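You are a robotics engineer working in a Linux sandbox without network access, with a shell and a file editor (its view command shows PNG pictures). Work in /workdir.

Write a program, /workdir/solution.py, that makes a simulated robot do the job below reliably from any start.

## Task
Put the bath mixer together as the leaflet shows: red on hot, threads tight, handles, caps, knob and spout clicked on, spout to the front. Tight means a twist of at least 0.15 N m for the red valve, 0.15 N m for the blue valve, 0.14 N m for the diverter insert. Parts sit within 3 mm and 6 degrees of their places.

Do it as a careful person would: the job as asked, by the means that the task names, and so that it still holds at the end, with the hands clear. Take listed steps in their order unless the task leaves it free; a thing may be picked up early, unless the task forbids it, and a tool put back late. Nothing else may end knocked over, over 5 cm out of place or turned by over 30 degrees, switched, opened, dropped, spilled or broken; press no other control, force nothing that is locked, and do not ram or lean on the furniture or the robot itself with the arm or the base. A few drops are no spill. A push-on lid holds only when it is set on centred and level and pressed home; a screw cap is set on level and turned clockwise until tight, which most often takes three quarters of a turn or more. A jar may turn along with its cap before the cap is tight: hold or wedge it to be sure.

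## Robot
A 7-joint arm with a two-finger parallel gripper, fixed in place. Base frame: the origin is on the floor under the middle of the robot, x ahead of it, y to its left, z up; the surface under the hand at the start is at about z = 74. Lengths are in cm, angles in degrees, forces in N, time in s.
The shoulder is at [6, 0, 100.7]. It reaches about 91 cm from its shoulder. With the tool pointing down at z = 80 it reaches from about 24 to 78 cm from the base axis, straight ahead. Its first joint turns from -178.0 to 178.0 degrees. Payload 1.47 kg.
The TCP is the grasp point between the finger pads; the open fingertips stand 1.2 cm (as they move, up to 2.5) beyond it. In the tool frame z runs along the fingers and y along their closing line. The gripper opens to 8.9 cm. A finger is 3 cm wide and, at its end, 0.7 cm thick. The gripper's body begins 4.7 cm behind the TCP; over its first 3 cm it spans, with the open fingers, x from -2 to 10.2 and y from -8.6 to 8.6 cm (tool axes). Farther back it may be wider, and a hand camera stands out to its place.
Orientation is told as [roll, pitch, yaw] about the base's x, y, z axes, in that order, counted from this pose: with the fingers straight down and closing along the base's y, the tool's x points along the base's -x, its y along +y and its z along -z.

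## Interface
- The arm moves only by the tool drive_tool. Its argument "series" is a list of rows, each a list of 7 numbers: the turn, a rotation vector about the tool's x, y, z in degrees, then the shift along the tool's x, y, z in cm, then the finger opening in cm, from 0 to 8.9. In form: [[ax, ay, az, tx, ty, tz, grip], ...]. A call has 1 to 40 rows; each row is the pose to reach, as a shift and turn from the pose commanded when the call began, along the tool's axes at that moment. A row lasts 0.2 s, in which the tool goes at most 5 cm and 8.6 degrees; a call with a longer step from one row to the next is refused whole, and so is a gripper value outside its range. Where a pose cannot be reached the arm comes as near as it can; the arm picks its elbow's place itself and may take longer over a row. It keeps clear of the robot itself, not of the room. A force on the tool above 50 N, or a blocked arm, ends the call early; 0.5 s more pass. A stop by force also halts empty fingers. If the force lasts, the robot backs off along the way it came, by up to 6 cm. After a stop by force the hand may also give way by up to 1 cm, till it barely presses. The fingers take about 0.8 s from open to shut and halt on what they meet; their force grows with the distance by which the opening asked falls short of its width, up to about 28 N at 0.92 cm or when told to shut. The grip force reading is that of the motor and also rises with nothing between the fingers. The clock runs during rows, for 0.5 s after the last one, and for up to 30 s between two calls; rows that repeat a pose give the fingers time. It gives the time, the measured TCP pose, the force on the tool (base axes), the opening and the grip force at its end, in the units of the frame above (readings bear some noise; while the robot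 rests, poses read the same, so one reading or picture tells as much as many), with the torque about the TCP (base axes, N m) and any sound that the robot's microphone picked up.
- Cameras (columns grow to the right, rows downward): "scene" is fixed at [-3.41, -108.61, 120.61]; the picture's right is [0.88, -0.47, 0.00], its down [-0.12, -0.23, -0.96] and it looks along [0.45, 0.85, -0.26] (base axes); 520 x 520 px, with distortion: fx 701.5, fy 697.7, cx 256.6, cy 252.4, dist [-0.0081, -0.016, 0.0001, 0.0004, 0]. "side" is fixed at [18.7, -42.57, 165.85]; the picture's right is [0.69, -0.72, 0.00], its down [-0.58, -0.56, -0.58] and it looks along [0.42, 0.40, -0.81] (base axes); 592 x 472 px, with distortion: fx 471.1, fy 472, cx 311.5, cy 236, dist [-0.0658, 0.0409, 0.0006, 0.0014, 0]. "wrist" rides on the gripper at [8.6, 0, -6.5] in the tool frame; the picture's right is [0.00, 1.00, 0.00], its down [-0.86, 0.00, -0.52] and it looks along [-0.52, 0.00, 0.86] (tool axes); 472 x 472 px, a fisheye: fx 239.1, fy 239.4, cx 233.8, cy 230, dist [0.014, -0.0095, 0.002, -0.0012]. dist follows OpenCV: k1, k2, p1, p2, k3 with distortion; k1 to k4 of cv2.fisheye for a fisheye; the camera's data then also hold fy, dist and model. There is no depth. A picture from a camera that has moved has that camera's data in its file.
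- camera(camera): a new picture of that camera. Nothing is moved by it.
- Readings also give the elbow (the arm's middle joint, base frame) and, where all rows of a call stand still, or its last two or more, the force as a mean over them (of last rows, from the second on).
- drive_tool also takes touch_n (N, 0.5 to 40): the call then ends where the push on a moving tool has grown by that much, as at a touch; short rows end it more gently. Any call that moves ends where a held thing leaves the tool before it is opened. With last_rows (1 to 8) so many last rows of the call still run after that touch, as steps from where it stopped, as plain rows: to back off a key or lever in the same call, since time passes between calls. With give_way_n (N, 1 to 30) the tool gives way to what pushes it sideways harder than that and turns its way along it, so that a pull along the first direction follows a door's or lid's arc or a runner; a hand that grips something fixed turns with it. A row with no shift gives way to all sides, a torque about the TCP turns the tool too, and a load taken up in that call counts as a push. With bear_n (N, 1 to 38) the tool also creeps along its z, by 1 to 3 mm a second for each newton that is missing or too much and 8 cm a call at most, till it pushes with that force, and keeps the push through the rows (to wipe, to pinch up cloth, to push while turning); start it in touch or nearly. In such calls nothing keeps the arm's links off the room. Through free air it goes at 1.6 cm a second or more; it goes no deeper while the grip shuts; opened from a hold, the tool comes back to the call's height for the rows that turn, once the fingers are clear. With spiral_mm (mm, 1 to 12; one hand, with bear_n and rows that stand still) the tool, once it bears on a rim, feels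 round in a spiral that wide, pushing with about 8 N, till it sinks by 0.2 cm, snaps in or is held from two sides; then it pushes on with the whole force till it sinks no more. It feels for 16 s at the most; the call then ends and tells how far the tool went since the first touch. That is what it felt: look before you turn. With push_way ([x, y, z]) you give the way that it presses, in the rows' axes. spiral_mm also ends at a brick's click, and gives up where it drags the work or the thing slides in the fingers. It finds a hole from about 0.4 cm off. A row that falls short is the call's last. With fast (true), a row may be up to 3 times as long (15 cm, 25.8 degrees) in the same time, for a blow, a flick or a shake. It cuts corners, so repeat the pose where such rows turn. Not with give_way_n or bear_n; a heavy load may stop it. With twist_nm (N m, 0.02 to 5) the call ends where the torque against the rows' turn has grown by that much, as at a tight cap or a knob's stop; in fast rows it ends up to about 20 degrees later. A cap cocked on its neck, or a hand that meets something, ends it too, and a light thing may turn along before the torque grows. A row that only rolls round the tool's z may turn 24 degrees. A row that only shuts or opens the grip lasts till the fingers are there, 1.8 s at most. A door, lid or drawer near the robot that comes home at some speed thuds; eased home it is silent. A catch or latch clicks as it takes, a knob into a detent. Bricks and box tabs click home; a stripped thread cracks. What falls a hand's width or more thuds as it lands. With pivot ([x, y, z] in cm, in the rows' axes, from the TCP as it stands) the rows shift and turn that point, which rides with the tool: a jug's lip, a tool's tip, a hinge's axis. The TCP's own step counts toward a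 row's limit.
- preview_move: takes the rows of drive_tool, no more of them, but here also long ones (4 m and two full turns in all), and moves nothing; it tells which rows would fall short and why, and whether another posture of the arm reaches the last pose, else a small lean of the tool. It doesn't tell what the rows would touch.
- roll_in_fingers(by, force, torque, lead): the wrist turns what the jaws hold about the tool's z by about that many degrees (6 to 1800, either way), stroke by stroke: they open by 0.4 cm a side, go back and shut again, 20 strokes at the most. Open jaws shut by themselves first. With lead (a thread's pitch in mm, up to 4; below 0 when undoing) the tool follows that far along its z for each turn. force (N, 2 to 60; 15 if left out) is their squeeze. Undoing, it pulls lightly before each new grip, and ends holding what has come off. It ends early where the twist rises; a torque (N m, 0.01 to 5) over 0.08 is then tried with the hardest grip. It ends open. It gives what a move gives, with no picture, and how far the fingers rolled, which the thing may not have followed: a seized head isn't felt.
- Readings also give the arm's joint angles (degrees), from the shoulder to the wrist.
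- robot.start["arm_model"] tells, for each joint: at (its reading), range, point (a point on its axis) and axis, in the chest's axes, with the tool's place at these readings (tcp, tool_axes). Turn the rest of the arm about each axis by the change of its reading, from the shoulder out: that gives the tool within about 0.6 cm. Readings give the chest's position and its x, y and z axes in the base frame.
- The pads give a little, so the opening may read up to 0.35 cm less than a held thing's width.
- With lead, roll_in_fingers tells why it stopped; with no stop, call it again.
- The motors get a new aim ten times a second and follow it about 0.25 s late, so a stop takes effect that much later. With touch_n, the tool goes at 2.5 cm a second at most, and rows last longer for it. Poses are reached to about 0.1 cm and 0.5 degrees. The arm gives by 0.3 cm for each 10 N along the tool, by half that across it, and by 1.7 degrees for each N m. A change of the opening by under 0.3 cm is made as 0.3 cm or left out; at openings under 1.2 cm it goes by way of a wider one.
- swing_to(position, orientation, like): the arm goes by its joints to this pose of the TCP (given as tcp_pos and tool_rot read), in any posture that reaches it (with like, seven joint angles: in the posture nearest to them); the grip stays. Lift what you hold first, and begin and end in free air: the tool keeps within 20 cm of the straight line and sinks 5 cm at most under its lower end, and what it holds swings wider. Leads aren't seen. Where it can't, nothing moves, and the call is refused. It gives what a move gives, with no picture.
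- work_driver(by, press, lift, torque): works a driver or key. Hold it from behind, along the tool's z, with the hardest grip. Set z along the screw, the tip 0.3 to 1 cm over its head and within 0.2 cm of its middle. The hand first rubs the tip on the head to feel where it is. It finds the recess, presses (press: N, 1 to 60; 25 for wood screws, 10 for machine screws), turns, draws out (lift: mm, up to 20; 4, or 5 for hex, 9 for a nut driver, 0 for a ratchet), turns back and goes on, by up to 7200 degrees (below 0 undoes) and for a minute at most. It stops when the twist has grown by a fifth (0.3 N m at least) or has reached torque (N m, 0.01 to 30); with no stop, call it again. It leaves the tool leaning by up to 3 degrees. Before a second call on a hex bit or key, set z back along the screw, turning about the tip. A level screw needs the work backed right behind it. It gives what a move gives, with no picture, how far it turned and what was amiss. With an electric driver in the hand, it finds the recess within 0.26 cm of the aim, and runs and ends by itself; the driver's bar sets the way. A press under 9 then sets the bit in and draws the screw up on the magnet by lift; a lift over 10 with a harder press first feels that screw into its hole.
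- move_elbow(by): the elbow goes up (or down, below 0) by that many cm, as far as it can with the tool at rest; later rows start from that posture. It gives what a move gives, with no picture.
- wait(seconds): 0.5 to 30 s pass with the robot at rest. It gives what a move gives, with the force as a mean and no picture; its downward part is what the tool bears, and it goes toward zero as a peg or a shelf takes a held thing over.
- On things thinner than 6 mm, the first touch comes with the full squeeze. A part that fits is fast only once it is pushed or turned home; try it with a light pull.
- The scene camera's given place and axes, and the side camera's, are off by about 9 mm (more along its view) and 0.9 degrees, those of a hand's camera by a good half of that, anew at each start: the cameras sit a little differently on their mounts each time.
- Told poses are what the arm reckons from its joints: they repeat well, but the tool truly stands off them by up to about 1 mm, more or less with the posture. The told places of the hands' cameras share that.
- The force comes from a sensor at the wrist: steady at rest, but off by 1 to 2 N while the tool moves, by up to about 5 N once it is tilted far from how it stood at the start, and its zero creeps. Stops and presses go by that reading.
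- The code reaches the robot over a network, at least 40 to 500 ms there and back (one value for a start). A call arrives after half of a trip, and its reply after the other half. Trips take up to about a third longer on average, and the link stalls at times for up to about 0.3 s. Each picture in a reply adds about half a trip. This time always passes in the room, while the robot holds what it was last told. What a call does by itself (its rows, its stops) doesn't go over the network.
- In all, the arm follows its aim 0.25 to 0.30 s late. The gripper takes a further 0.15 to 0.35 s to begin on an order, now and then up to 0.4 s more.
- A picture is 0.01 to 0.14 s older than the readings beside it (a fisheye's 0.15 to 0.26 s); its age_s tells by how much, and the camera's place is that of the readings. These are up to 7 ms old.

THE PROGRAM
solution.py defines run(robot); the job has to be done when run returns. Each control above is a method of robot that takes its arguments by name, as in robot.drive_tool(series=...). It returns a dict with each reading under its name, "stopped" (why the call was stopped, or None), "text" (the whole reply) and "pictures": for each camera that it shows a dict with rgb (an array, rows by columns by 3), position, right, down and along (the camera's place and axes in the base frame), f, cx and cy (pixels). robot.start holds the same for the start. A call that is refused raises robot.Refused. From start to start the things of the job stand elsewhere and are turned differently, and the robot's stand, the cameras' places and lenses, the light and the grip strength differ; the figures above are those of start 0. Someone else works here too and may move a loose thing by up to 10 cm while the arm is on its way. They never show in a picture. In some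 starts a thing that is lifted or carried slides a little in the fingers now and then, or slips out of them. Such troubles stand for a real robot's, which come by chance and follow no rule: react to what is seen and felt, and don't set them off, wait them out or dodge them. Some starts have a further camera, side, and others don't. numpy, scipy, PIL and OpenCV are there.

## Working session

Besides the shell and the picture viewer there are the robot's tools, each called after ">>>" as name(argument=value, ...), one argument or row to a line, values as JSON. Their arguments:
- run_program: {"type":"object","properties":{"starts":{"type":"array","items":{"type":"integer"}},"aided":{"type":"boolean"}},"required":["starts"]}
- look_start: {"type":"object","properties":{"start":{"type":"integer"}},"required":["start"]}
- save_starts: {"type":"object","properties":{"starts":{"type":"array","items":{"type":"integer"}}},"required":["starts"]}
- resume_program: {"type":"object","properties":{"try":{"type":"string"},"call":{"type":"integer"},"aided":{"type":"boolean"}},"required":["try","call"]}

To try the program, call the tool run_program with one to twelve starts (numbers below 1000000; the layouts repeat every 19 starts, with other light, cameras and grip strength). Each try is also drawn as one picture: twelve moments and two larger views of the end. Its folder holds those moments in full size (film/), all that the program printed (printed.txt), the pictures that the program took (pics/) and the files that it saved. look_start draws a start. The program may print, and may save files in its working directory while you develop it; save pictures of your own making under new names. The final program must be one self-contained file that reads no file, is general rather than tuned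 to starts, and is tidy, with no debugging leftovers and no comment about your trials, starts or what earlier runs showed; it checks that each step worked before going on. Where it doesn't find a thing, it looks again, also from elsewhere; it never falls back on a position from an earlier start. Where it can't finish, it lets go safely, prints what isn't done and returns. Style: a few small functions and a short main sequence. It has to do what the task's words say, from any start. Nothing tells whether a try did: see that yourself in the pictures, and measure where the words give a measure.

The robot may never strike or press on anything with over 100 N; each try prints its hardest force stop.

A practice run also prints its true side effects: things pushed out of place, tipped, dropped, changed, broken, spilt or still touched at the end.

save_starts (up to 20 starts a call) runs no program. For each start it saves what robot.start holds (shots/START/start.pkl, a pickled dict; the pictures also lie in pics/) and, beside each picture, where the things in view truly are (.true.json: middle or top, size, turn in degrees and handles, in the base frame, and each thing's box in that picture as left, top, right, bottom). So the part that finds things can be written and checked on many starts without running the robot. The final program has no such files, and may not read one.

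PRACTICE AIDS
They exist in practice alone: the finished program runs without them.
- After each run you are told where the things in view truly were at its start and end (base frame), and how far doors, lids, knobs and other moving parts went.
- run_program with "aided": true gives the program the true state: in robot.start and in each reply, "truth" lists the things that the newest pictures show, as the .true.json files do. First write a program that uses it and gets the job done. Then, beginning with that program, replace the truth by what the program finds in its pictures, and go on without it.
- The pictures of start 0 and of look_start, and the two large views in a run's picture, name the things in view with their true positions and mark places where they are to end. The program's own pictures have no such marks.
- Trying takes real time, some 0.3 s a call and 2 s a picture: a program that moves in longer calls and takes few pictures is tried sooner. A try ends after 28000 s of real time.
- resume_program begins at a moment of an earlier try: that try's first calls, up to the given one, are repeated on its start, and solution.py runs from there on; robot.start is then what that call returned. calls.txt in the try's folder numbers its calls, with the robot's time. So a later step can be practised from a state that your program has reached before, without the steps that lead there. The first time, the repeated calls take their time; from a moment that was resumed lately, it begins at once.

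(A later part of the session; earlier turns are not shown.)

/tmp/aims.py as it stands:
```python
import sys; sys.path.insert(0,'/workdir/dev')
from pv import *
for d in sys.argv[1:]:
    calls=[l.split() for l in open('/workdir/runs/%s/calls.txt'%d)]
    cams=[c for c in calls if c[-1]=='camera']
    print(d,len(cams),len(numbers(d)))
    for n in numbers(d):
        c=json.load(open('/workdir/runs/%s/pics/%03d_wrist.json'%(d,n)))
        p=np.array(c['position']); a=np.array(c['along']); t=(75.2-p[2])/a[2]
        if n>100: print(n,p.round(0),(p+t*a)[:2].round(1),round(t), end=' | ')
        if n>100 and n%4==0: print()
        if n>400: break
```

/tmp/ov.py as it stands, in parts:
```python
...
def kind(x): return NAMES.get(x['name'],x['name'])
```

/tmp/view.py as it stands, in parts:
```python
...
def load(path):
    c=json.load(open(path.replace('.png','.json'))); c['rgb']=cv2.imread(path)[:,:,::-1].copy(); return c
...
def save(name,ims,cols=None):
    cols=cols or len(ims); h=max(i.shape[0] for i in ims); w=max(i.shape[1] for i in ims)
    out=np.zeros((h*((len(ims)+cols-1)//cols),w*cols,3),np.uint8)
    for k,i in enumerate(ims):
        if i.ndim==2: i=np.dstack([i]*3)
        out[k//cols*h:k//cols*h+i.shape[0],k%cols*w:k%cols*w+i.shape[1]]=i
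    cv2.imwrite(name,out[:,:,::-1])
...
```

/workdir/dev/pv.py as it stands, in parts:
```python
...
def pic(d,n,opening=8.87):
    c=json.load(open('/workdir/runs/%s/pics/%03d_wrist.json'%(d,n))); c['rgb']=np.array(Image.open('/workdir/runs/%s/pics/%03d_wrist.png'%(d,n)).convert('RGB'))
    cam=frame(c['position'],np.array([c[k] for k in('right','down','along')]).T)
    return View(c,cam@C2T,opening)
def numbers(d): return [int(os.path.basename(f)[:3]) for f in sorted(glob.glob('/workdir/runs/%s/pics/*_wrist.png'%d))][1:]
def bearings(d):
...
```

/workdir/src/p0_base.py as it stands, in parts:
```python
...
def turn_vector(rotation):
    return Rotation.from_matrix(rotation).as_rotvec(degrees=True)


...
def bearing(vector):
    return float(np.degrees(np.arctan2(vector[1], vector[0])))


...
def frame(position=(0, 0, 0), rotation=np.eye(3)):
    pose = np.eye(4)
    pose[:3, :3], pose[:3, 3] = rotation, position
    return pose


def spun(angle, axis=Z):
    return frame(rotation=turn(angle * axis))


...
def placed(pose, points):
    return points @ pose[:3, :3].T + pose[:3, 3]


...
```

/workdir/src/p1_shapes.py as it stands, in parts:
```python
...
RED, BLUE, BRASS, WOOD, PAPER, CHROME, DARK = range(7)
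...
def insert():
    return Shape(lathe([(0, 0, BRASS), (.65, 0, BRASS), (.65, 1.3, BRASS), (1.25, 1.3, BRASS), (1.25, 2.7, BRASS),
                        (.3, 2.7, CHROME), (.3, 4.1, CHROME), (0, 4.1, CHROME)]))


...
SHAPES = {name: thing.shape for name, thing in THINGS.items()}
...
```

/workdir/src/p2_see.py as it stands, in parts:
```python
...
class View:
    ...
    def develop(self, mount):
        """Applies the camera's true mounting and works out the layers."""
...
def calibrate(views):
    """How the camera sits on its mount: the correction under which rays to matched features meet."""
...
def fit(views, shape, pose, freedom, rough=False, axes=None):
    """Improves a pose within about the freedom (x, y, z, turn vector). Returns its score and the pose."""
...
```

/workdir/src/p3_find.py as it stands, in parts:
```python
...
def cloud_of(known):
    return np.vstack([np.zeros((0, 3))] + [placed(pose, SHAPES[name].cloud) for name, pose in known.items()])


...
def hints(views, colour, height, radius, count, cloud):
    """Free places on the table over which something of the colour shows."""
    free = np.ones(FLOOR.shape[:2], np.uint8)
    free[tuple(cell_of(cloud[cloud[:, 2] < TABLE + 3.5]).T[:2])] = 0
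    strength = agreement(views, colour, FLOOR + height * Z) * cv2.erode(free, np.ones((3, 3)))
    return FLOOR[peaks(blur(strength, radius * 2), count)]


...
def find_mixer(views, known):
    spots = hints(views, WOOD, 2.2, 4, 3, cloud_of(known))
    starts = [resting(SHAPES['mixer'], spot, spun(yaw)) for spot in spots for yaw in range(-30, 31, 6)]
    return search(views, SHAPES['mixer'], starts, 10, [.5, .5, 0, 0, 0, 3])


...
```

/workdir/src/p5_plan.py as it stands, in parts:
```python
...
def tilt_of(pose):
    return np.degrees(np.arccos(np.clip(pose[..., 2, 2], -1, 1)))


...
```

View /tmp/k.png

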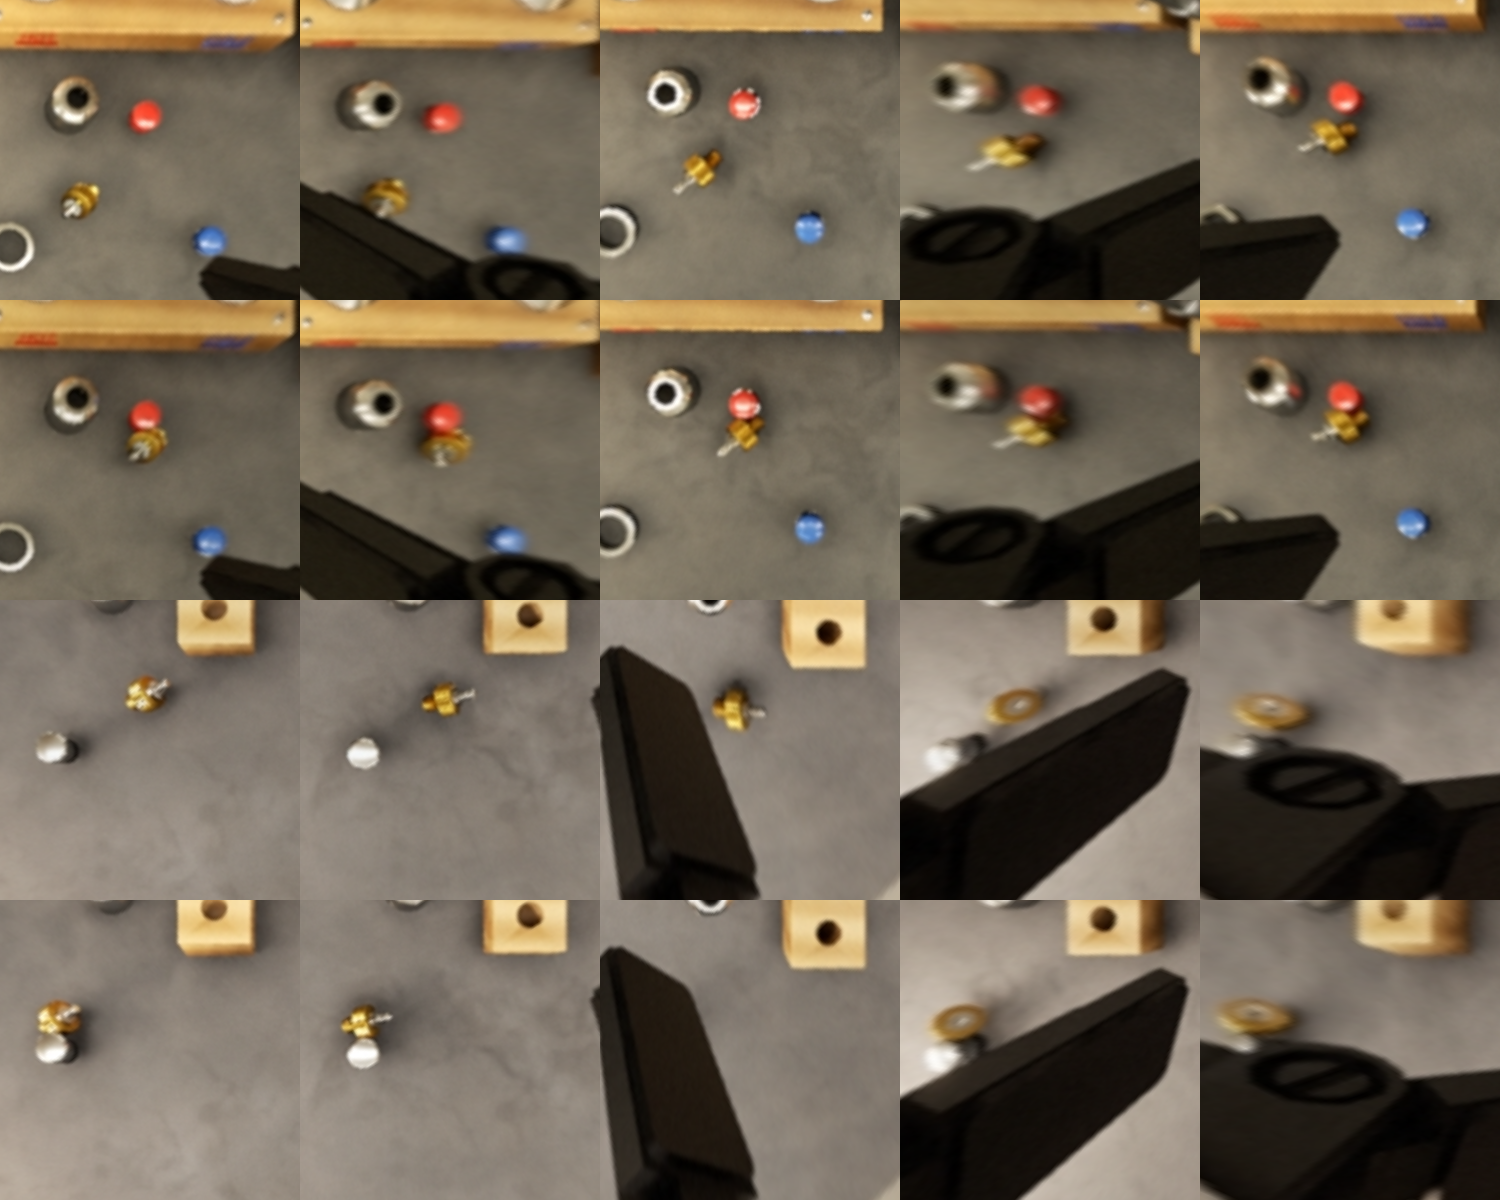

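```bash
cd /workdir/dev; export OMP_NUM_THREADS=1; cat ../src/debug.py; cat drop.py; cat > /tmp/roll.py <<'E'
import sys; sys.path.insert(0,'/workdir/dev')
from ov import *
for d in sorted(glob.glob('/workdir/runs/0[234]*')):
    fs=sorted(glob.glob(d+'/v*.pkl'))
    if not fs: continue
    tr={}
    for i,f in enumerate(fs):
        try: c=pickle.load(open(f,'rb'))
        except Exception: continue
        if c.get('opening',0)<8.5: continue
        for x in c.get('truth') or []:
            k=kind(x)
            if k and 'shroud' not in k and x['centre'][2]<76.5: tr.setdefault(k,[]).append((i,c.get('time'),np.array(x['centre']),x['tilt']))
    for k,L in tr.items():
        mv=[j for j in range(1,len(L)) if L[j][0]-L[j-1][0]<=2 and 0.1<np.linalg.norm(L[j][2]-L[j-1][2])<4]
        if len(mv)>=3: print(os.path.basename(d),k,len(mv),' '.join('%d:(%.1f,%.1f)t%d'%(L[j][0],*L[j][2][:2],L[j][3]) for j in mv[:14]),flush=True)
E
timeout 500 python3 /tmp/roll.py | cut -c1-380
```

```text
import pickle, sys, os, time as _time
np.set_printoptions(precision=2, suppress=True, linewidth=200)
NAMES = {'shroud': 'chrome shroud', 'ring': 'spout ring', 'knob': 'diverter knob', 'red cap': 'red index cap', 'blue cap': 'blue index cap', 'red handle': 'red cross handle', 'blue handle': 'blue cross handle', 'insert': 'diverter insert', 'spout': 'swan spout', 'red shroud': 'chrome shroud', 'blue shroud': 'chrome shroud'}
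class Debug:
    def __init__(s):
        s.n = 0; s.calls = 0; s.t = 0; s.f = open('log.txt', 'w'); s.truth = []; s.t0 = None; s.job = None; s.seen = {}
    def say(s, *a): print('%d/%.0f' % (s.calls, s.t), *a, file=s.f, flush=True)
    def note(s, r):
        s.calls += 1; s.t = r['time']; s.last = r
        if s.t0 is None: s.t0 = s.t
        if s.calls > 3000 or s.t - s.t0 > 5000: raise KeyboardInterrupt('watchdog')
        st = (r['stopped'] or '')
        ex = {k: v for k, v in r.items() if k not in ('stopped', 'mean force', 'text', 'time', 'tcp_pos', 'tool_rot', 'ft_force', 'torque', 'opening', 'gripper_force', 'joint angles', 'elbow', "joints allow a turn about the tool's z of", 'chest position', 'chest axes', 'truth', 'pictures', 'arm_model', 'stops so far')}
        ex = {k: v for k, v in ex.items() if not k.startswith('stopped')}
        if ex or (st and 'as much as was asked' not in st): s.say('   reply', r['tcp_pos'], r['ft_force'], r['opening'], '' if 'as much as was asked' in st else st[:70], ex)
        print(s.calls, s.t, r['tcp_pos'], r['tool_rot'], r['ft_force'], r['opening'], r['joint angles'], st[:60], file=open('trace.txt', 'a'))
    def camera(s, robot):
        r = robot.camera(camera='wrist'); s.truth = r.get('truth') or []; s.calls += 1
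        for x in s.truth:
            k = x['name']; near = [y for y in s.seen.setdefault(k, []) if np.linalg.norm(np.subtract(y['centre'], x['centre'])) < .5]
            if not near:
                if len(s.seen[k]) > ('shroud' in k) and np.linalg.norm(np.subtract(x['centre'], s.last['tcp_pos'])) > 6.5 and x['centre'][2] < 82: s.say('   NEW PLACE', k, x['centre'], 'tilt', x['tilt'])
                s.seen[k].append(x)
        return r
    def view(s, v, **more):
        c = dict(v.picture); c.update(tcp=s.last['tcp_pos'], rpy=s.last['tool_rot'], opening=v.opening, truth=s.truth, known=dict(s.job.scene.known), mount=s.job.scene.mount, done=list(s.job.scene.fixed), **more)
        pickle.dump(c, open('v%03d.pkl' % s.n, 'wb')); s.n += 1
    def err(s, name, pose):
        c = placed(pose, SHAPES[name].middle + (name == 'spout') * np.array([-.03, 0, .2])); T = [x for x in s.truth if x['name'] == NAMES.get(name, name)]
        if not T: return ''
        x = min(T, key=lambda x: np.linalg.norm(c - x['centre']))
        return 'true-est %s tilt %s yaw %s' % (x['centre'] - c, x['tilt'], x['yaw'])
    def found(s, name, score, pose, tag='found'):
        if pose is None: s.say('found', name, None)
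        else: s.say(tag, name, round(score, 2), placed(pose, SHAPES[name].middle), 'tilt %.0f' % np.degrees(np.arccos(np.clip(pose[2, 2], -1, 1))), s.err(name, pose))
    def spotted(s, name, score, pose, old): s.say('spot v%d' % (s.n - 1), round(score, 2), 'moved', (pose - old)[:3, 3], s.err(name, pose))
    def hold(s, name, hold, tag, goal=None):
        a = s.job.arm; v = View(s.camera(a.robot)['pictures']['wrist'], a.pose, a.opening); s.view(v, hold=hold, name=name, tag=tag)
        s.say(tag, 'v%d' % (s.n - 1), 'o', a.opening, s.err(name, a.pose @ hold), '' if goal is None else 'from goal %s' % (a.pose @ hold - goal)[:3, 3])
    def failed(s, reason):
        import traceback
        s.say('!!!!', repr(reason))
        if not isinstance(reason, Setback): s.say(traceback.format_exc())
    def true(s, name):
        s.camera(s.job.arm.robot); s.say('true', [(x['centre'], x['yaw'], x['tilt']) for x in s.truth if x['name'] == NAMES.get(name, name)])
    def plan(s, tag, cost, pick, opening, put):
        f = lambda p: '%s yaw %.0f lean %.0f roll %.0f' % (p[:3, 3], bearing(p[:3, 1]) + 90, np.degrees(np.arcsin(p[2, 0] * .99999)), np.degrees(np.arcsin(p[2, 1] * .99999)))
        s.say(tag, round(cost, 2), f(pick), 'open', round(opening, 1), '->', f(put))
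DEBUG = Debug()


_plain_view = Arm.view
def _logged_view(self):
    v = _plain_view(self); DEBUG.view(v); return v
Arm.view = _logged_view


_set_on, _dropped = Job.set_on, set()
def dropping(self, name, way):
    if name not in DROPS or name in _dropped:
        return _set_on(self, name, way)
    _dropped.add(name)
    arm, pose = self.arm, way.pose
    rng = np.random.default_rng(int(abs(pose[0, 3] * 1000)))
    cloud = self.scene.cloud(name)
    spot = roomy_spot(cloud, np.array([58, pose[1, 3], TABLE]))
    if 'handle' in name or 'cap' in name:
        ways = [w for w in grips(THINGS[name], pose, THINGS[name].holds, -99) if (w[2] @ w[3])[2, 0] < -.45]
        steep = plan(arm, SHAPES[name], ways, [(0, pose)], cloud, cloud)
        way = steep if steep.grip is not None else way
    self.pick(name, way)
    for _ in range(30):
        goal = frame(spot + rng.uniform(9, 12) * Z) @ pointing(outward(spot) + rng.uniform(-25, 25), rng.uniform(60, 105))
        with suppress(NoWay):
            self.move(goal)
            break
    arm.jaws(8.9)
    DEBUG.say('DROPPED', name, 'turned to', round(tilt_of(arm.pose @ np.linalg.inv(way.grip))))
    raise Setback('dropped by the harness')
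Job.set_on = dropping
DROPS = ['red shroud', 'red handle', 'blue handle', 'red cap', 'ring', 'knob']
```

```bash
cd /workdir/runs; grep -H "^insert" */printed.txt | cut -c1-120; echo; grep -H "NEW PLACE diverter insert" */log.txt | cut -c1-120 | head -60; ls -d 0[234]* | wc -l; ls 0[234]*/v000.pkl | wc -l; for n in 152 153 154 155 156 157 158 159 160 163 173 182 186 224; do sed -n ${n}p 044_start300/calls.txt; done | tr '\n' ';'; echo; for n in 219 220 221 222 223 224 225 226 227 228 231 234 241 254 276; do sed -n ${n}p 046_start317/calls.txt; done | tr '\n' ';'
```

```text
018_start5/printed.txt:insert: it found no way there; nothing moved
018_start5/printed.txt:insert: it was not found
018_start5/printed.txt:insert: it was not found
018_start5/printed.txt:insert: it was not found
018_start7/printed.txt:insert: it found no way there; nothing moved
018_start7/printed.txt:insert: it is not where it was seen
018_start7/printed.txt:insert: it is not where it was seen
018_start7/printed.txt:insert: it is not where it was seen
019_start0/printed.txt:insert: the hand cannot get at it
019_start0/printed.txt:insert: the hand cannot get at it
019_start0/printed.txt:insert: the hand cannot get at it
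019_start0/printed.txt:insert: the hand cannot get at it
019_start10/printed.txt:insert: it cannot be taken the right way round
019_start10/printed.txt:insert: it cannot be taken the right way round
019_start10/printed.txt:insert: it cannot be taken the right way round
019_start10/printed.txt:insert: it cannot be taken the right way round
019_start14/printed.txt:insert: it slipped out of the fingers
019_start14/printed.txt:insert: it is not where it was seen
019_start14/printed.txt:insert: it is not where it was seen
019_start14/printed.txt:insert: it is not where it was seen
019_start15/printed.txt:insert: it found no way there; nothing moved
019_start15/printed.txt:insert: it found no way there; nothing moved
019_start15/printed.txt:insert: it found no way there; nothing moved
019_start15/printed.txt:insert: it found no way there; nothing moved
019_start17/printed.txt:insert: it found no way there; nothing moved
019_start17/printed.txt:insert: it found no way there; nothing moved
019_start17/printed.txt:insert: it found no way there; nothing moved
019_start17/printed.txt:insert: it found no way there; nothing moved
019_start3/printed.txt:insert: it slipped out of the fingers
019_start3/printed.txt:insert: it cannot be taken the right way round
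019_start3/printed.txt:insert: it cannot be taken the right way round
019_start3/printed.txt:insert: it cannot be taken the right way round
019_start7/printed.txt:insert: it found no way there; nothing moved
019_start7/printed.txt:insert: it found no way there; nothing moved
019_start7/printed.txt:insert: it found no way there; nothing moved
019_start7/printed.txt:insert: it found no way there; nothing moved
021_start19/printed.txt:insert: the fingers did not get it
021_start32/printed.txt:insert: it is not where it was seen
024_start47/printed.txt:insert: it is not where it was seen
024_start54/printed.txt:insert: its thread did not come tight
031_start69/printed.txt:insert: it slipped out of the fingers
034_start76/printed.txt:insert: it slipped out of the fingers
034_start76/printed.txt:insert: the hand cannot get at it
034_start76/printed.txt:insert: the hand cannot get at it
034_start76/printed.txt:insert: the hand cannot get at it
034_start76/printed.txt:insert: the hand cannot get at it
034_start76/printed.txt:insert: the hand cannot get at it
039_start205/printed.txt:insert: it is not where it was seen
040_start212/printed.txt:insert: it slipped out of the fingers
042_start229/printed.txt:insert: it slipped out of the fingers
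044_start300/printed.txt:insert: it slipped out of the fingers
044_start300/printed.txt:insert: it was not found
044_start303/printed.txt:insert: it slipped out of the fingers
045_start312/printed.txt:insert: it is not where it was seen
046_start313/printed.txt:insert: it is not where it was seen
046_start317/printed.txt:insert: it slipped out of the fingers
046_start317/printed.txt:insert: it was not found

019_start10/log.txt:130/394    NEW PLACE diverter insert [40.5, -2.1, 75.2] tilt 90
019_start10/log.txt:145/413    NEW PLACE diverter insert [40.5, -1.6, 75.2] tilt 90
019_start14/log.txt:128/424    NEW PLACE diverter insert [75.0, 28.7, 75.3] tilt 123
019_start15/log.txt:119/425    NEW PLACE diverter insert [45.2, 7.2, 75.2] tilt 90
019_start17/log.txt:119/407    NEW PLACE diverter insert [40.5, 3.0, 75.2] tilt 90
019_start3/log.txt:114/395    NEW PLACE diverter insert [51.5, 9.0, 75.2] tilt 90
019_start3/log.txt:126/413    NEW PLACE diverter insert [55.5, 17.7, 75.2] tilt 90
019_start3/log.txt:164/468    NEW PLACE diverter insert [51.4, 10.0, 75.2] tilt 90
019_start3/log.txt:197/512    NEW PLACE diverter insert [51.6, 9.5, 75.2] tilt 90
019_start7/log.txt:119/379    NEW PLACE diverter insert [50.8, -10.7, 75.2] tilt 90
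019_start7/log.txt:160/437    NEW PLACE diverter insert [51.1, -10.3, 75.2] tilt 90
019_start7/log.txt:201/496    NEW PLACE diverter insert [51.5, -9.8, 75.2] tilt 90
021_start19/log.txt:137/436    NEW PLACE diverter insert [57.6, -19.3, 75.2] tilt 90
021_start22/log.txt:114/382    NEW PLACE diverter insert [49.1, 22.4, 75.2] tilt 90
021_start32/log.txt:134/417    NEW PLACE diverter insert [42.6, 24.1, 75.2] tilt 90
021_start33/log.txt:128/460    NEW PLACE diverter insert [42.8, 33.7, 75.2] tilt 90
021_start36/log.txt:114/398    NEW PLACE diverter insert [44.9, 28.5, 75.2] tilt 90
023_start38/log.txt:222/566    NEW PLACE diverter insert [39.0, -24.5, 75.2] tilt 90
024_start41/log.txt:149/491    NEW PLACE diverter insert [48.3, 21.0, 75.2] tilt 90
024_start42/log.txt:213/552    NEW PLACE diverter insert [41.4, 20.3, 75.2] tilt 90
024_start47/log.txt:94/293    NEW PLACE diverter insert [52.8, 10.1, 75.2] tilt 90
024_start51/log.txt:180/503    NEW PLACE diverter insert [40.0, 23.4, 75.2] tilt 90
024_start55/log.txt:148/441    NEW PLACE diverter insert [44.9, 27.2, 75.2] tilt 90
031_start61/log.txt:191/520    NEW PLACE diverter insert [41.5, 20.4, 75.2] tilt 90
034_start76/log.txt:145/446    NEW PLACE diverter insert [64.5, -17.1, 75.2] tilt 90
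034_start80/log.txt:242/701    NEW PLACE diverter insert [41.5, 20.0, 75.2] tilt 90
034_start89/log.txt:180/544    NEW PLACE diverter insert [40.1, 23.7, 75.2] tilt 90
035_start76/log.txt:81/556    NEW PLACE diverter insert [36.7, -28.3, 75.2] tilt 90
036_start76/log.txt:63/115    NEW PLACE diverter insert [60.6, -14.7, 75.2] tilt 90
036_start77/log.txt:63/100    NEW PLACE diverter insert [67.9, 10.4, 75.2] tilt 90
037_start79/log.txt:149/461    NEW PLACE diverter insert [47.8, 21.4, 75.2] tilt 90
037_start86/log.txt:173/493    NEW PLACE diverter insert [48.9, 31.6, 75.2] tilt 90
038_start90/log.txt:175/529    NEW PLACE diverter insert [42.0, 33.4, 75.2] tilt 90
038_start93/log.txt:332/745    NEW PLACE diverter insert [44.2, 27.3, 75.2] tilt 90
038_start95/log.txt:152/509    NEW PLACE diverter insert [40.1, -22.9, 75.2] tilt 90
038_start99/log.txt:243/597    NEW PLACE diverter insert [44.9, 36.4, 75.2] tilt 90
043_start232/log.txt:190/516    NEW PLACE diverter insert [45.7, 35.2, 75.2] tilt 90
128
85
152 462.3 s wait;153 462.4 s camera;154 464.4 s swing_to;155 465.4 s wait;156 465.6 s camera;157 471.9 s drive_tool;158 473.0 s wait;159 473.1 s camera;160 483.1 s drive_tool;163 487.2 s wait;173 500.1 s swing_to;182 512.0 s camera;186 518.5 s swing_to;224 580.9 s swing_to;
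219 588.0 s camera;220 599.6 s drive_tool;221 602.3 s swing_to;222 604.1 s swing_to;223 605.2 s wait;224 605.4 s camera;225 607.9 s swing_to;226 609.1 s wait;227 609.3 s camera;228 612.4 s swing_to;231 616.2 s swing_to;234 622.5 s drive_tool;241 632.3 s swing_to;254 649.0 s wait;276 692.5 s swing_to;
```

>>> run_program(
  starts=[1019,2041,3077,4113,5150,6187,7222],
  aided=false,
)

```text
start 1019: the program ran to its end; ended at 983 s after 429 calls; force stops 0; side effects: none; picture: runs/047_start1019/film.png
truly, at the start (base frame, cm): chrome shroud middle [40.2, 13.5, 75.1], turned -87.0 degrees; chrome shroud middle [46.0, 21.2, 75.1], turned -57.0 degrees; spout ring middle [42.7, -13.0, 74.5], turned 70.0 degrees; red valve middle [67.6, 31.9, 75.2], turned 153.0 degrees; blue valve middle [48.0, 7.9, 75.2], turned -27.0 degrees; red cross handle middle [46.1, -26.2, 75.3], turned -168.0 degrees; blue cross handle middle [68.3, -29.1, 75.3], turned -84.0 degrees; red index cap middle [51.9, -3.4, 74.8], turned 137.0 degrees; blue index cap middle [51.8, -12.0, 74.8], turned 76.0 degrees; diverter insert middle [74.5, 19.3, 75.2], turned -44.0 degrees; diverter knob middle [46.9, 27.0, 75.2], turned -180.0 degrees; swan spout middle [59.3, -19.8, 78.6], turned 2.0 degrees; spout holder middle [59.0, -21.0, 76.9], turned -90.0 degrees
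truly, at the end (base frame, cm): chrome shroud middle [62.0, 6.5, 83.9], turned -87.0 degrees; chrome shroud middle [62.0, -8.4, 83.9], turned -102.0 degrees; spout ring middle [62.0, -0.9, 82.3], turned 116.0 degrees; red valve middle [62.0, 6.5, 83.9], turned 165.0 degrees; blue valve middle [62.0, -8.5, 83.9], turned 150.0 degrees; red cross handle middle [62.0, 6.5, 86.5], turned -91.0 degrees; blue cross handle middle [62.0, -8.5, 86.5], turned -90.0 degrees; red index cap middle [62.0, 6.6, 88.2], turned 62.0 degrees; blue index cap middle [62.0, -8.5, 88.1], turned 166.0 degrees; diverter insert middle [66.6, -1.0, 83.6], turned -179.0 degrees; diverter knob middle [66.6, -1.0, 85.6], turned 180.0 degrees; swan spout middle [58.0, -1.0, 86.5], turned -90.0 degrees; spout holder middle [59.0, -21.0, 76.9], turned -90.0 degrees; valve holder middle [59.0, 19.0, 75.2], turned -90.0 degrees; leaflet middle [88.5, -12.2, 87.3], turned -74.0 degrees
The mixer is put together.

start 2041: the program ran to its end; ended at 1201 s after 569 calls; force stops 0; side effects: none; picture: runs/047_start2041/film.png
truly, at the start (base frame, cm): chrome shroud middle [66.4, 16.6, 75.1], turned 164.0 degrees; chrome shroud middle [57.3, 21.6, 75.1], turned -129.0 degrees; spout ring middle [78.8, -12.4, 74.5], turned -161.0 degrees; red valve middle [77.6, 6.2, 75.2], turned 42.0 degrees; blue valve middle [47.5, 21.3, 75.2], turned -62.0 degrees; red cross handle middle [58.5, -43.2, 75.3], turned -90.0 degrees; blue cross handle middle [78.2, -36.1, 75.3], turned -92.0 degrees; red index cap middle [53.9, -19.0, 74.8], turned -87.0 degrees; blue index cap middle [48.8, -22.6, 74.8], turned 18.0 degrees; diverter insert middle [49.9, -5.1, 75.2], turned 60.0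 degrees; diverter knob middle [54.2, 32.0, 75.2], turned -70.0 degrees; swan spout middle [65.6, -30.5, 80.5], turned -102.0 degrees
truly, at the end (base frame, cm): chrome shroud middle [67.0, -3.5, 83.9], turned 105.0 degrees; chrome shroud middle [67.0, -18.4, 83.9], turned -158.0 degrees; spout ring middle [67.0, -11.0, 82.3], turned -145.0 degrees; red valve middle [67.0, -3.5, 83.9], turned -137.0 degrees; blue valve middle [67.0, -18.5, 83.9], turned 165.0 degrees; red cross handle middle [67.0, -3.5, 86.5], turned -90.0 degrees; blue cross handle middle [67.0, -18.5, 86.5], turned -180.0 degrees; red index cap middle [67.0, -3.5, 88.1], turned -118.0 degrees; blue index cap middle [67.0, -18.5, 88.1], turned 18.0 degrees; diverter insert middle [71.6, -11.0, 83.6], turned -178.0 degrees; diverter knob middle [71.6, -11.0, 85.6], turned -85.0 degrees; swan spout middle [63.0, -11.0, 86.5], turned -90.0 degrees; spout holder middle [65.7, -30.5, 76.9], turned -102.0 degrees; valve holder middle [64.0, 9.0, 75.2], turned -90.0 degrees; leaflet middle [95.6, -12.6, 87.3], turned -98.0 degrees
ring: it is not where it was seen
The mixer is put together.

start 3077: the program ran to its end; ended at 1286 s after 568 calls; force stops 0; side effects: none; picture: runs/047_start3077/film.png
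truly, at the start (base frame, cm): chrome shroud middle [46.4, 12.2, 75.1], turned -149.0 degrees; chrome shroud middle [65.5, 36.8, 75.1], turned -113.0 degrees; spout ring middle [77.8, 8.8, 74.5], turned 147.0 degrees; red valve middle [44.4, 33.3, 75.2], turned -127.0 degrees; blue valve middle [38.4, 13.7, 75.2], turned -16.0 degrees; red cross handle middle [47.5, -20.3, 75.3], turned -116.0 degrees; blue cross handle middle [69.8, -19.6, 75.3], turned 9.0 degrees; red index cap middle [53.3, 12.6, 74.8], turned -101.0 degrees; blue index cap middle [48.6, -2.8, 74.8], turned -121.0 degrees; diverter insert middle [44.9, 45.2, 75.2], turned -11.0 degrees; diverter knob middle [56.3, 36.4, 75.2], turned 123.0 degrees; swan spout middle [58.3, -9.7, 80.5], turned -88.0 degrees; spout holder middle [58.5, -9.7, 76.9], turned -88.0 degrees; valve holder middle [59.0, 29.0, 75.2], turned -90.0 degrees
truly, at the end (base frame, cm): chrome shroud middle [61.9, 16.6, 83.9], turned 90.0 degrees; chrome shroud middle [62.0, 1.6, 83.9], turned -158.0 degrees; spout ring middle [61.9, 9.0, 82.3], turned 150.0 degrees; red valve middle [62.0, 16.5, 83.9], turned -176.0 degrees; blue valve middle [62.0, 1.5, 83.9], turned -179.0 degrees; red cross handle middle [62.0, 16.5, 86.5], turned -90.0 degrees; blue cross handle middle [62.0, 1.5, 86.5], turned 0.0 degrees; red index cap middle [62.0, 16.5, 88.1], turned 116.0 degrees; blue index cap middle [62.0, 1.5, 88.1], turned -122.0 degrees; diverter insert middle [66.6, 9.0, 83.6], turned 137.0 degrees; diverter knob middle [66.6, 9.0, 85.6], turned 136.0 degrees; swan spout middle [58.0, 9.1, 86.5], turned -91.0 degrees; spout holder middle [58.3, -9.7, 76.9], turned -88.0 degrees; valve holder middle [59.0, 29.0, 75.2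], turned -90.0 degrees; leaflet middle [93.6, 20.3, 87.3], turned -90.0 degrees
red shroud: it slipped out of the fingers
spout: it slipped out of the fingers
The mixer is put together.

start 4113: the program ran to its end; ended at 961 s after 486 calls; force stops 0; side effects: none; picture: runs/047_start4113/film.png
truly, at the start (base frame, cm): chrome shroud middle [77.7, 27.0, 75.1], turned 25.0 degrees; chrome shroud middle [61.1, 38.6, 75.1], turned 38.0 degrees; spout ring middle [40.4, 18.0, 74.5], turned -45.0 degrees; red valve middle [77.8, 16.8, 75.2], turned -33.0 degrees; blue valve middle [41.4, 3.2, 75.2], turned 126.0 degrees; red cross handle middle [51.1, -35.9, 75.3], turned 168.0 degrees; blue cross handle middle [64.2, -30.1, 75.3], turned -65.0 degrees; red index cap middle [46.7, -6.8, 74.8], turned -105.0 degrees; blue index cap middle [52.0, -11.6, 74.8], turned -78.0 degrees; diverter insert middle [47.0, 2.5, 75.2], turned -118.0 degrees; diverter knob middle [51.8, 35.6, 75.2], turned -164.0 degrees; swan spout middle [59.5, -20.6, 78.5], turned 6.0 degrees; spout holder middle [59.0, -21.1, 76.9], turned -90.0 degrees
truly, at the end (base frame, cm): chrome shroud middle [77.7, 27.0, 75.1], turned 25.0 degrees; chrome shroud middle [61.1, 38.6, 75.1], turned 38.0 degrees; spout ring middle [40.4, 18.0, 74.5], turned -45.0 degrees; red valve middle [44.7, 29.2, 75.2], turned 119.0 degrees; blue valve middle [41.3, 2.7, 75.2], turned -161.0 degrees; red cross handle middle [51.1, -35.9, 75.3], turned 168.0 degrees; blue cross handle middle [64.2, -30.1, 75.3], turned -65.0 degrees; red index cap middle [46.7, -6.8, 74.8], turned -105.0 degrees; blue index cap middle [52.0, -11.6, 74.8], turned -78.0 degrees; diverter insert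 middle [47.0, 2.5, 75.2], turned -118.0 degrees; diverter knob middle [51.8, 35.6, 75.2], turned -164.0 degrees; swan spout middle [59.5, -20.6, 78.5], turned 6.0 degrees; valve holder middle [59.0, 19.0, 75.2], turned -90.0 degrees
red valve: it would not go on
red valve: it is not where it was seen
red valve: it slipped out of the fingers
red valve: it would not go on
red valve: it would not go on
red valve: it would not go on
Not done: red valve, blue valve, insert, red shroud, blue shroud, red handle, blue handle, red cap, blue cap, ring, knob, spout

start 5150: the program ran to its end; ended at 952 s after 412 calls; force stops 0; side effects: none; picture: runs/047_start5150/film.png
truly, at the start (base frame, cm): chrome shroud middle [45.1, 18.3, 75.1], turned -48.0 degrees; chrome shroud middle [62.6, 31.8, 75.1], turned 178.0 degrees; spout ring middle [76.8, 17.7, 74.5], turned -141.0 degrees; red valve middle [77.7, 5.0, 75.2], turned -90.0 degrees; blue valve middle [77.3, -7.9, 75.2], turned 168.0 degrees; red cross handle middle [42.2, -36.6, 75.3], turned -82.0 degrees; blue cross handle middle [55.2, -42.7, 75.3], turned -84.0 degrees; red index cap middle [45.0, -13.6, 74.8], turned 173.0 degrees; blue index cap middle [51.4, -26.3, 74.8], turned -102.0 degrees; diverter insert middle [64.7, 5.4, 75.2], turned -19.0 degrees; diverter knob middle [51.4, -5.8, 75.2], turned -9.0 degrees; swan spout middle [64.6, -30.4, 80.5], turned -83.0 degrees; valve holder middle [53.1, 5.9, 75.2], turned -68.0 degrees
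truly, at the end (base frame, cm): chrome shroud middle [62.0, -18.5, 83.9], turned -62.0 degrees; chrome shroud middle [62.0, -3.5, 83.9], turned 177.0 degrees; spout ring middle [62.0, -11.0, 82.3], turned 68.0 degrees; red valve middle [62.0, -3.5, 83.9], turned 61.0 degrees; blue valve middle [62.0, -18.5, 83.9], turned -149.0 degrees; red cross handle middle [62.0, -3.5, 86.5], turned -90.0 degrees; blue cross handle middle [62.0, -18.5, 86.5], turned -89.0 degrees; red index cap middle [62.0, -3.5, 88.2], turned 173.0 degrees; blue index cap middle [62.0, -18.5, 88.1], turned -102.0 degrees; diverter insert middle [66.6, -11.0, 83.6], turned 55.0 degrees; diverter knob middle [66.6, -11.0, 85.6], turned -70.0 degrees; swan spout middle [58.0, -11.0, 86.5], turned -90.0 degrees; valve holder middle [53.1, 5.9, 75.2], turned -68.0 degrees; spout holder middle [64.8, -30.3, 76.9], turned -83.0 degrees; leaflet middle [94.0, -4.0, 87.3], turned -94.0 degrees
The mixer is put together.

start 6187: the program ran to its end; ended at 1034 s after 422 calls; force stops 0; side effects: none; picture: runs/047_start6187/film.png
truly, at the start (base frame, cm): chrome shroud middle [40.2, 13.4, 75.1], turned -88.0 degrees; chrome shroud middle [46.0, 21.2, 75.1], turned -57.0 degrees; spout ring middle [42.7, -13.0, 74.5], turned 70.0 degrees; red valve middle [67.6, 31.9, 75.2], turned 153.0 degrees; blue valve middle [48.0, 7.9, 75.2], turned -27.0 degrees; red cross handle middle [46.1, -26.2, 75.3], turned -168.0 degrees; blue cross handle middle [68.3, -29.1, 75.3], turned -84.0 degrees; red index cap middle [51.9, -3.5, 74.8], turned 137.0 degrees; blue index cap middle [51.8, -12.0, 74.8], turned 76.0 degrees; diverter insert middle [74.5, 19.2, 75.2], turned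 -44.0 degrees; diverter knob middle [46.9, 27.0, 75.2], turned -180.0 degrees; swan spout middle [59.2, -19.9, 78.6], turned 2.0 degrees; spout holder middle [59.0, -21.0, 76.9], turned -90.0 degrees
truly, at the end (base frame, cm): chrome shroud middle [62.1, -8.5, 83.9], turned -103.0 degrees; chrome shroud middle [62.1, 6.5, 83.9], turned -87.0 degrees; spout ring middle [61.9, -1.0, 82.3], turned 116.0 degrees; red valve middle [62.0, 6.5, 83.9], turned 165.0 degrees; blue valve middle [62.0, -8.5, 83.9], turned 165.0 degrees; red cross handle middle [62.0, 6.5, 86.5], turned -90.0 degrees; blue cross handle middle [62.0, -8.5, 86.5], turned -90.0 degrees; red index cap middle [62.0, 6.5, 88.1], turned 61.0 degrees; blue index cap middle [62.0, -8.5, 88.1], turned 166.0 degrees; diverter insert middle [66.6, -1.0, 83.6], turned 180.0 degrees; diverter knob middle [66.6, -1.0, 85.6], turned -180.0 degrees; swan spout middle [58.0, -1.0, 86.5], turned -90.0 degrees; spout holder middle [59.0, -21.0, 76.9], turned -90.0 degrees; valve holder middle [59.0, 19.0, 75.2], turned -90.0 degrees; leaflet middle [88.5, -12.2, 87.3], turned -74.0 degrees
The mixer is put together.

start 7222: the program ran to its end; ended at 996 s after 422 calls; force stops 0; side effects: none; picture: runs/047_start7222/film.png
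truly, at the start (base frame, cm): chrome shroud middle [43.3, 3.0, 75.1], turned -140.0 degrees; chrome shroud middle [74.2, -8.2, 75.1], turned 85.0 degrees; spout ring middle [40.8, -16.8, 74.5], turned 48.0 degrees; red valve middle [73.4, -17.0, 75.2], turned 158.0 degrees; blue valve middle [46.4, 17.6, 75.2], turned -63.0 degrees; red cross handle middle [48.3, -39.4, 75.3], turned -95.0 degrees; blue cross handle middle [60.2, -43.5, 75.3], turned -29.0 degrees; red index cap middle [52.8, -8.2, 74.8], turned 14.0 degrees; blue index cap middle [52.1, -14.1, 74.8], turned -98.0 degrees; diverter insert middle [61.2, 31.7, 75.2], turned -178.0 degrees; diverter knob middle [60.3, 15.3, 75.2], turned -35.0 degrees; swan spout middle [47.1, -28.4, 80.5], turned -113.0 degrees; spout holder middle [47.3, -28.5, 76.9], turned -113.0 degrees
truly, at the end (base frame, cm): chrome shroud middle [62.0, -3.4, 83.9], turned -138.0 degrees; chrome shroud middle [61.9, -18.5, 83.9], turned 9.0 degrees; spout ring middle [62.0, -11.0, 82.3], turned 0.0 degrees; red valve middle [62.0, -3.5, 83.9], turned 79.0 degrees; blue valve middle [62.0, -18.5, 83.9], turned 148.0 degrees; red cross handle middle [62.0, -3.5, 86.5], turned -90.0 degrees; blue cross handle middle [62.0, -18.5, 86.5], turned -91.0 degrees; red index cap middle [62.0, -3.5, 88.1], turned 104.0 degrees; blue index cap middle [62.0, -18.5, 88.1], turned -159.0 degrees; diverter insert middle [66.6, -11.0, 83.6], turned 171.0 degrees; diverter knob middle [66.6, -11.0, 85.6], turned -126.0 degrees; swan spout middle [58.0, -11.0, 86.5], turned -91.0 degrees; valve holder middle [59.0, 9.0, 75.2], turned -90.0 degrees; spout holder middle [47.3, -28.4, 76.9], turned -113.0 degrees; leaflet middle [92.8,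 -10.1, 87.3], turned -78.0 degrees
The mixer is put together.
```

View /workdir/runs/047_start4113/film.png

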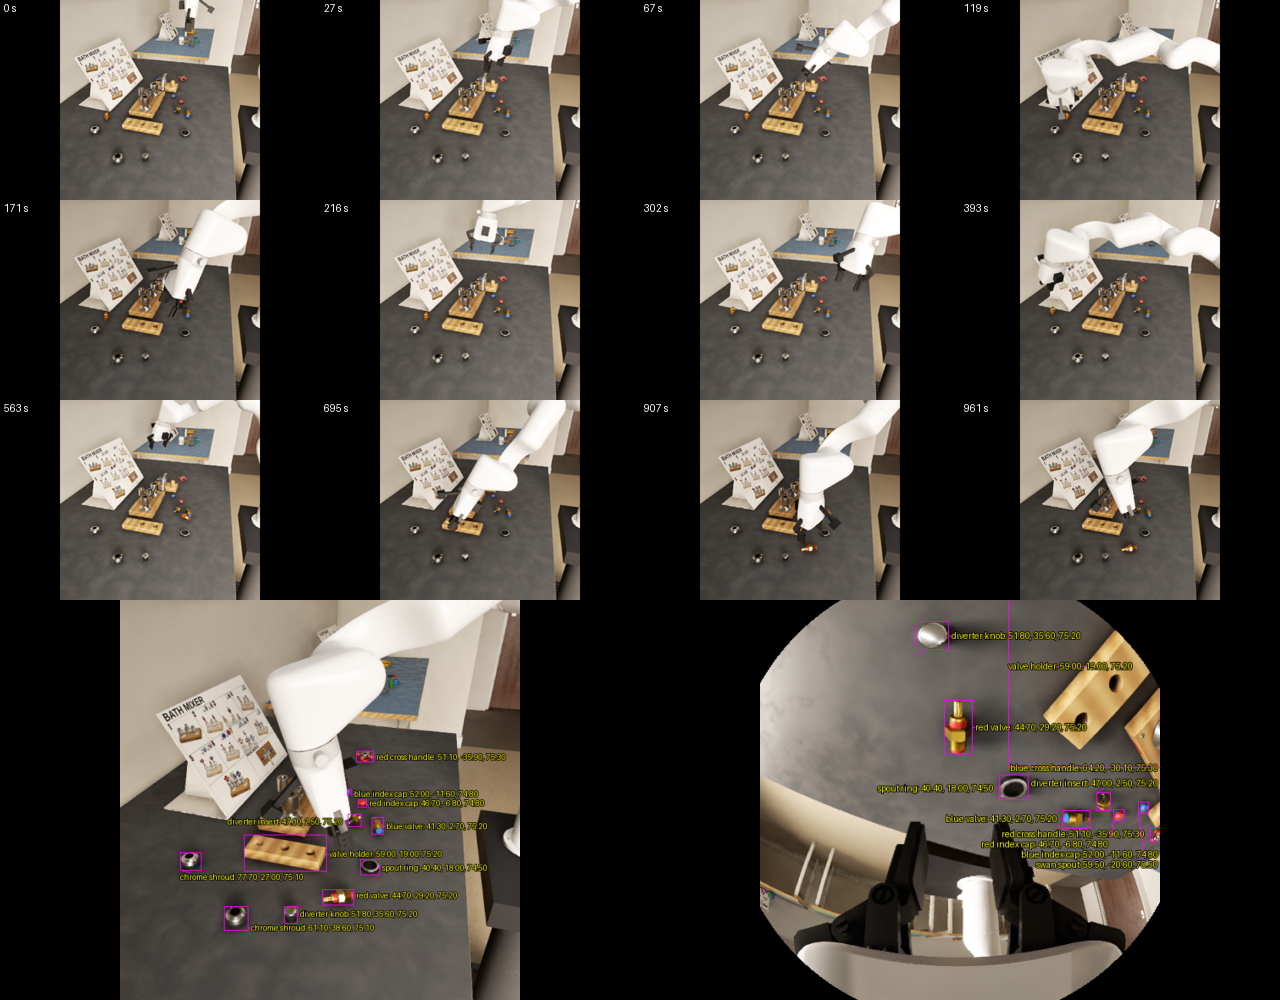

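```bash
cd /workdir/dev; export OMP_NUM_THREADS=1; cat > /tmp/b.py <<'E'
import sys; sys.path.insert(0,'/workdir/dev')
from pv import *
d=sys.argv[1]
m,K=bearings(d)
print('mount',m[:3,3],turn_vector(m[:3,:3]))
for k,p in K.items(): print(k,placed(p,SHAPES[k].middle) if k!='mixer' else p[:3,3],round(float(tilt_of(p))),round(bearing(p[:3,0]),1))
E
python3 /tmp/b.py 047_start4113; sed -i 's/if n>100:/if n>0:/; s/n>100 and//; s/if n>400: break/if n>260: break/' /tmp/aims.py; python3 /tmp/aims.py 047_start4113 | cut -c1-260
```

```text
mount [-0.02  0.24  0.66] [0.18 0.04 0.12]
mixer [61.27  5.07 74.  ] 0 -8.4
leaflet [ 84.69 -10.01  87.19] 0 -2.9
valve holder [58.9  19.18 75.2 ] 0 0.1
spout holder [ 58.99 -20.93  76.9 ] 0 -0.4
spout [ 59.4  -20.31  78.25] 15 95.2
red valve [77.69 16.94 75.2 ] 90 116.9
red handle [ 51.09 -35.68  75.3 ] 0 32.8
red cap [46.62 -6.66 74.8 ] 0 0.0
red shroud [77.6  27.17 75.1 ] 0 0.0
blue valve [41.36  3.45 75.2 ] 90 -83.8
blue handle [ 64.2  -29.89  75.3 ] 0 69.5
blue cap [ 51.98 -11.39  74.8 ] 0 0.0
blue shroud [61.05 38.84 75.1 ] 0 0.0
insert [46.94  2.62 75.25] 90 62.2
ring [40.38 18.12 74.5 ] 0 0.0
knob [51.67 35.82 75.19] 0 0.0
047_start4113 113 113
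7 [ 38. -18. 106.] [ 33.8 -13.7] 31 | 11 [ 48. -37. 106.] [ 45.4 -34.8] 31 | 14 [ 71. -36. 106.] [ 68.2 -34.1] 31 | 18 [ 76. -10. 107.] [ 75.4 -10.2] 32 | 22 [ 56.  -3. 106.] [48.   1.1] 32 | 25 [ 76.  10. 107.] [75.5 10.4] 32 | 29 [ 70.  37. 106.] [67.2 34.3]
41 [47. 18. 97.] [63.2  2. ] 32 | 45 [ 60.   4. 105.] [59.6  5.6] 30 | 49 [ 67.  16. 101.] [58.1  3. ] 31 | 54 [ 56.   5. 105.] [60.5  5.4] 30 | 59 [ 69.  -4. 101.] [57.7  7.2] 31 | 62 [ 60.   7. 105.] [59.8  4.9] 30 | 66 [ 50. -10.  97.] [62.5  9.3] 32 | 72 [
75 [72. 27. 78.] [75.1 22.2] 7 | 103 [ 38.  18. 106.] [33.9 13.9] 31 | 107 [ 48.  37. 106.] [45.3 35. ] 31 | 110 [ 70.  37. 107.] [67.2 34.4] 32 | 113 [ 76.  10. 107.] [75.4 10.5] 32 | 117 [ 56.  -3. 106.] [48.1  0.9] 32 | 120 [ 76. -10. 107.] [ 75.4 -10.2] 32
124 [ 71. -36. 107.] [ 68.2 -34.1] 32 | 
127 [ 48. -37. 107.] [ 45.4 -34.8] 31 | 132 [ 38. -18. 106.] [ 33.8 -13.8] 31 | 
138 [73. -0. 93.] [77.8 17.1] 25 | 141 [82. 15. 92.] [77.9 17.2] 17 | 145 [81. 22. 95.] [77.9 17.2] 21 | 148 [69. 26. 87.] [77.8 17.3] 17 | 
152 [ 60. -10.  94.] [ 62.  -21.4] 22 | 
156 [ 67. -19.  97.] [ 61.6 -20.8] 22 | 
159 [ 65. -26.  97.] [ 61.7 -20.5] 22 | 163 [ 53. -28.  94.] [ 62.3 -20.3] 22 | 167 [60.  4. 99.] [63.9 17.7] 28 | 170 [ 67.  10. 101.] [60.  13.7] 27 | 174 [ 65.  16. 101.] [60.7 10.4] 27 | 177 [56. 19. 99.] [65.9  8.5] 28 | 183 [72. 18. 92.] [80.7 11.6] 20 |
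204 [ 56.  -3. 106.] [48.1  0.9] 32 | 
207 [ 76. -10. 107.] [ 75.4 -10.2] 32 | 210 [ 71. -36. 107.] [ 68.1 -34. ] 32 | 213 [ 48. -37. 107.] [ 45.5 -34.8] 31 | 218 [ 38. -18. 106.] [ 33.7 -13.8] 31 | 223 [ 87.  14. 101.] [86.6 14.8] 25 | 238 [73. -7. 95.] [80.4 12.9] 29 | 242 [81. 13. 92.] [80.6 13.
259 [81. 17. 87.] [86.6 11.7] 14 | 275 [45. 20. 90.] [44.  28.5] 17 | 
```

```bash
cd /workdir/dev; export OMP_NUM_THREADS=1; cat > /tmp/c.py <<'E'
import sys; sys.path.insert(0,'/workdir/dev')
from pv import *
d='047_start4113'
V=[pic(d,n) for n in numbers(d)[:16]]
m=calibrate(V[:9]); print(m[:3,3],turn_vector(m[:3,:3])); T=[v.develop(m) for v in V[:9]]
spots=hints(T,WOOD,2.2,4,3,cloud_of({})); print(spots)
t=time.time(); F=find_mixer(T,{}); print(time.time()-t)
for s,p in F: print(round(s,3),p[:3,3],round(bearing(p[:3,0]),1))
print('truth',fit(T,SHAPES['mixer'],frame((62,-1,74)),[.2,.2,0,0,0,1]))
m=calibrate(V); V=[v.develop(m) for v in V]
for W in (V[9:],V):
    F=find_mixer(W,{})
    for s,p in F: print(round(s,3),p[:3,3],round(bearing(p[:3,0]),1))
    print('truth',fit(W,SHAPES['mixer'],frame((62,-1,74)),[.2,.2,0,0,0,1])[0], 'wrong',fit(W,SHAPES['mixer'],frame((61.27,5.07,74))@spun(-8.4),[.2,.2,0,0,0,1])[0])
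Image.fromarray(np.vstack([np.hstack([V[i].picture['rgb'] for i in r]) for r in ((3,4,5),(9,12,15))])).save('/tmp/k.png')
E
python3 /tmp/c.py
```

```text
[  0.   -13.81  -7.12] [-18.75   1.31   0.03]
[[ 64.5  -1.5  74. ]
 [ 62.  -21.5  74. ]
 [ 84.5 -21.5  74. ]]
1.4744839668273926
0.255 [62.71  4.21 74.  ] -31.8
0.257 [59.79  5.19 74.  ] -8.4
0.241 [67.    1.19 74.  ] -2.9
0.246 [68.08  1.2  74.  ] -0.6
0.244 [63.92  1.08 74.  ] -28.0
truth (np.float64(0.21692632277966728), array([[ 1.  ,  0.03,  0.  , 61.99],
       [-0.03,  1.  ,  0.  , -0.85],
       [ 0.  ,  0.  ,  1.  , 74.  ],
       [ 0.  ,  0.  ,  0.  ,  1.  ]]))
0.939 [61.92 -0.8  74.  ] 0.2
0.472 [61.89  6.58 74.  ] 0.3
0.247 [ 60.18 -21.71  74.  ] 26.1
0.447 [ 62.04 -15.8   74.  ] 0.5
0.346 [ 64.16 -15.48  74.  ] 17.0
truth 0.9346424243995415 wrong 0.2827192212615775
0.939 [61.92 -0.8  74.  ] 0.2
0.417 [63.56 -0.57 74.  ] 12.8
0.403 [ 61.85 -12.82  74.  ] -0.6
0.318 [ 60.85 -11.75  74.  ] -6.8
0.307 [61.93  6.98 74.  ] 23.7
truth 0.9346424243995415 wrong 0.2827192212615775
```

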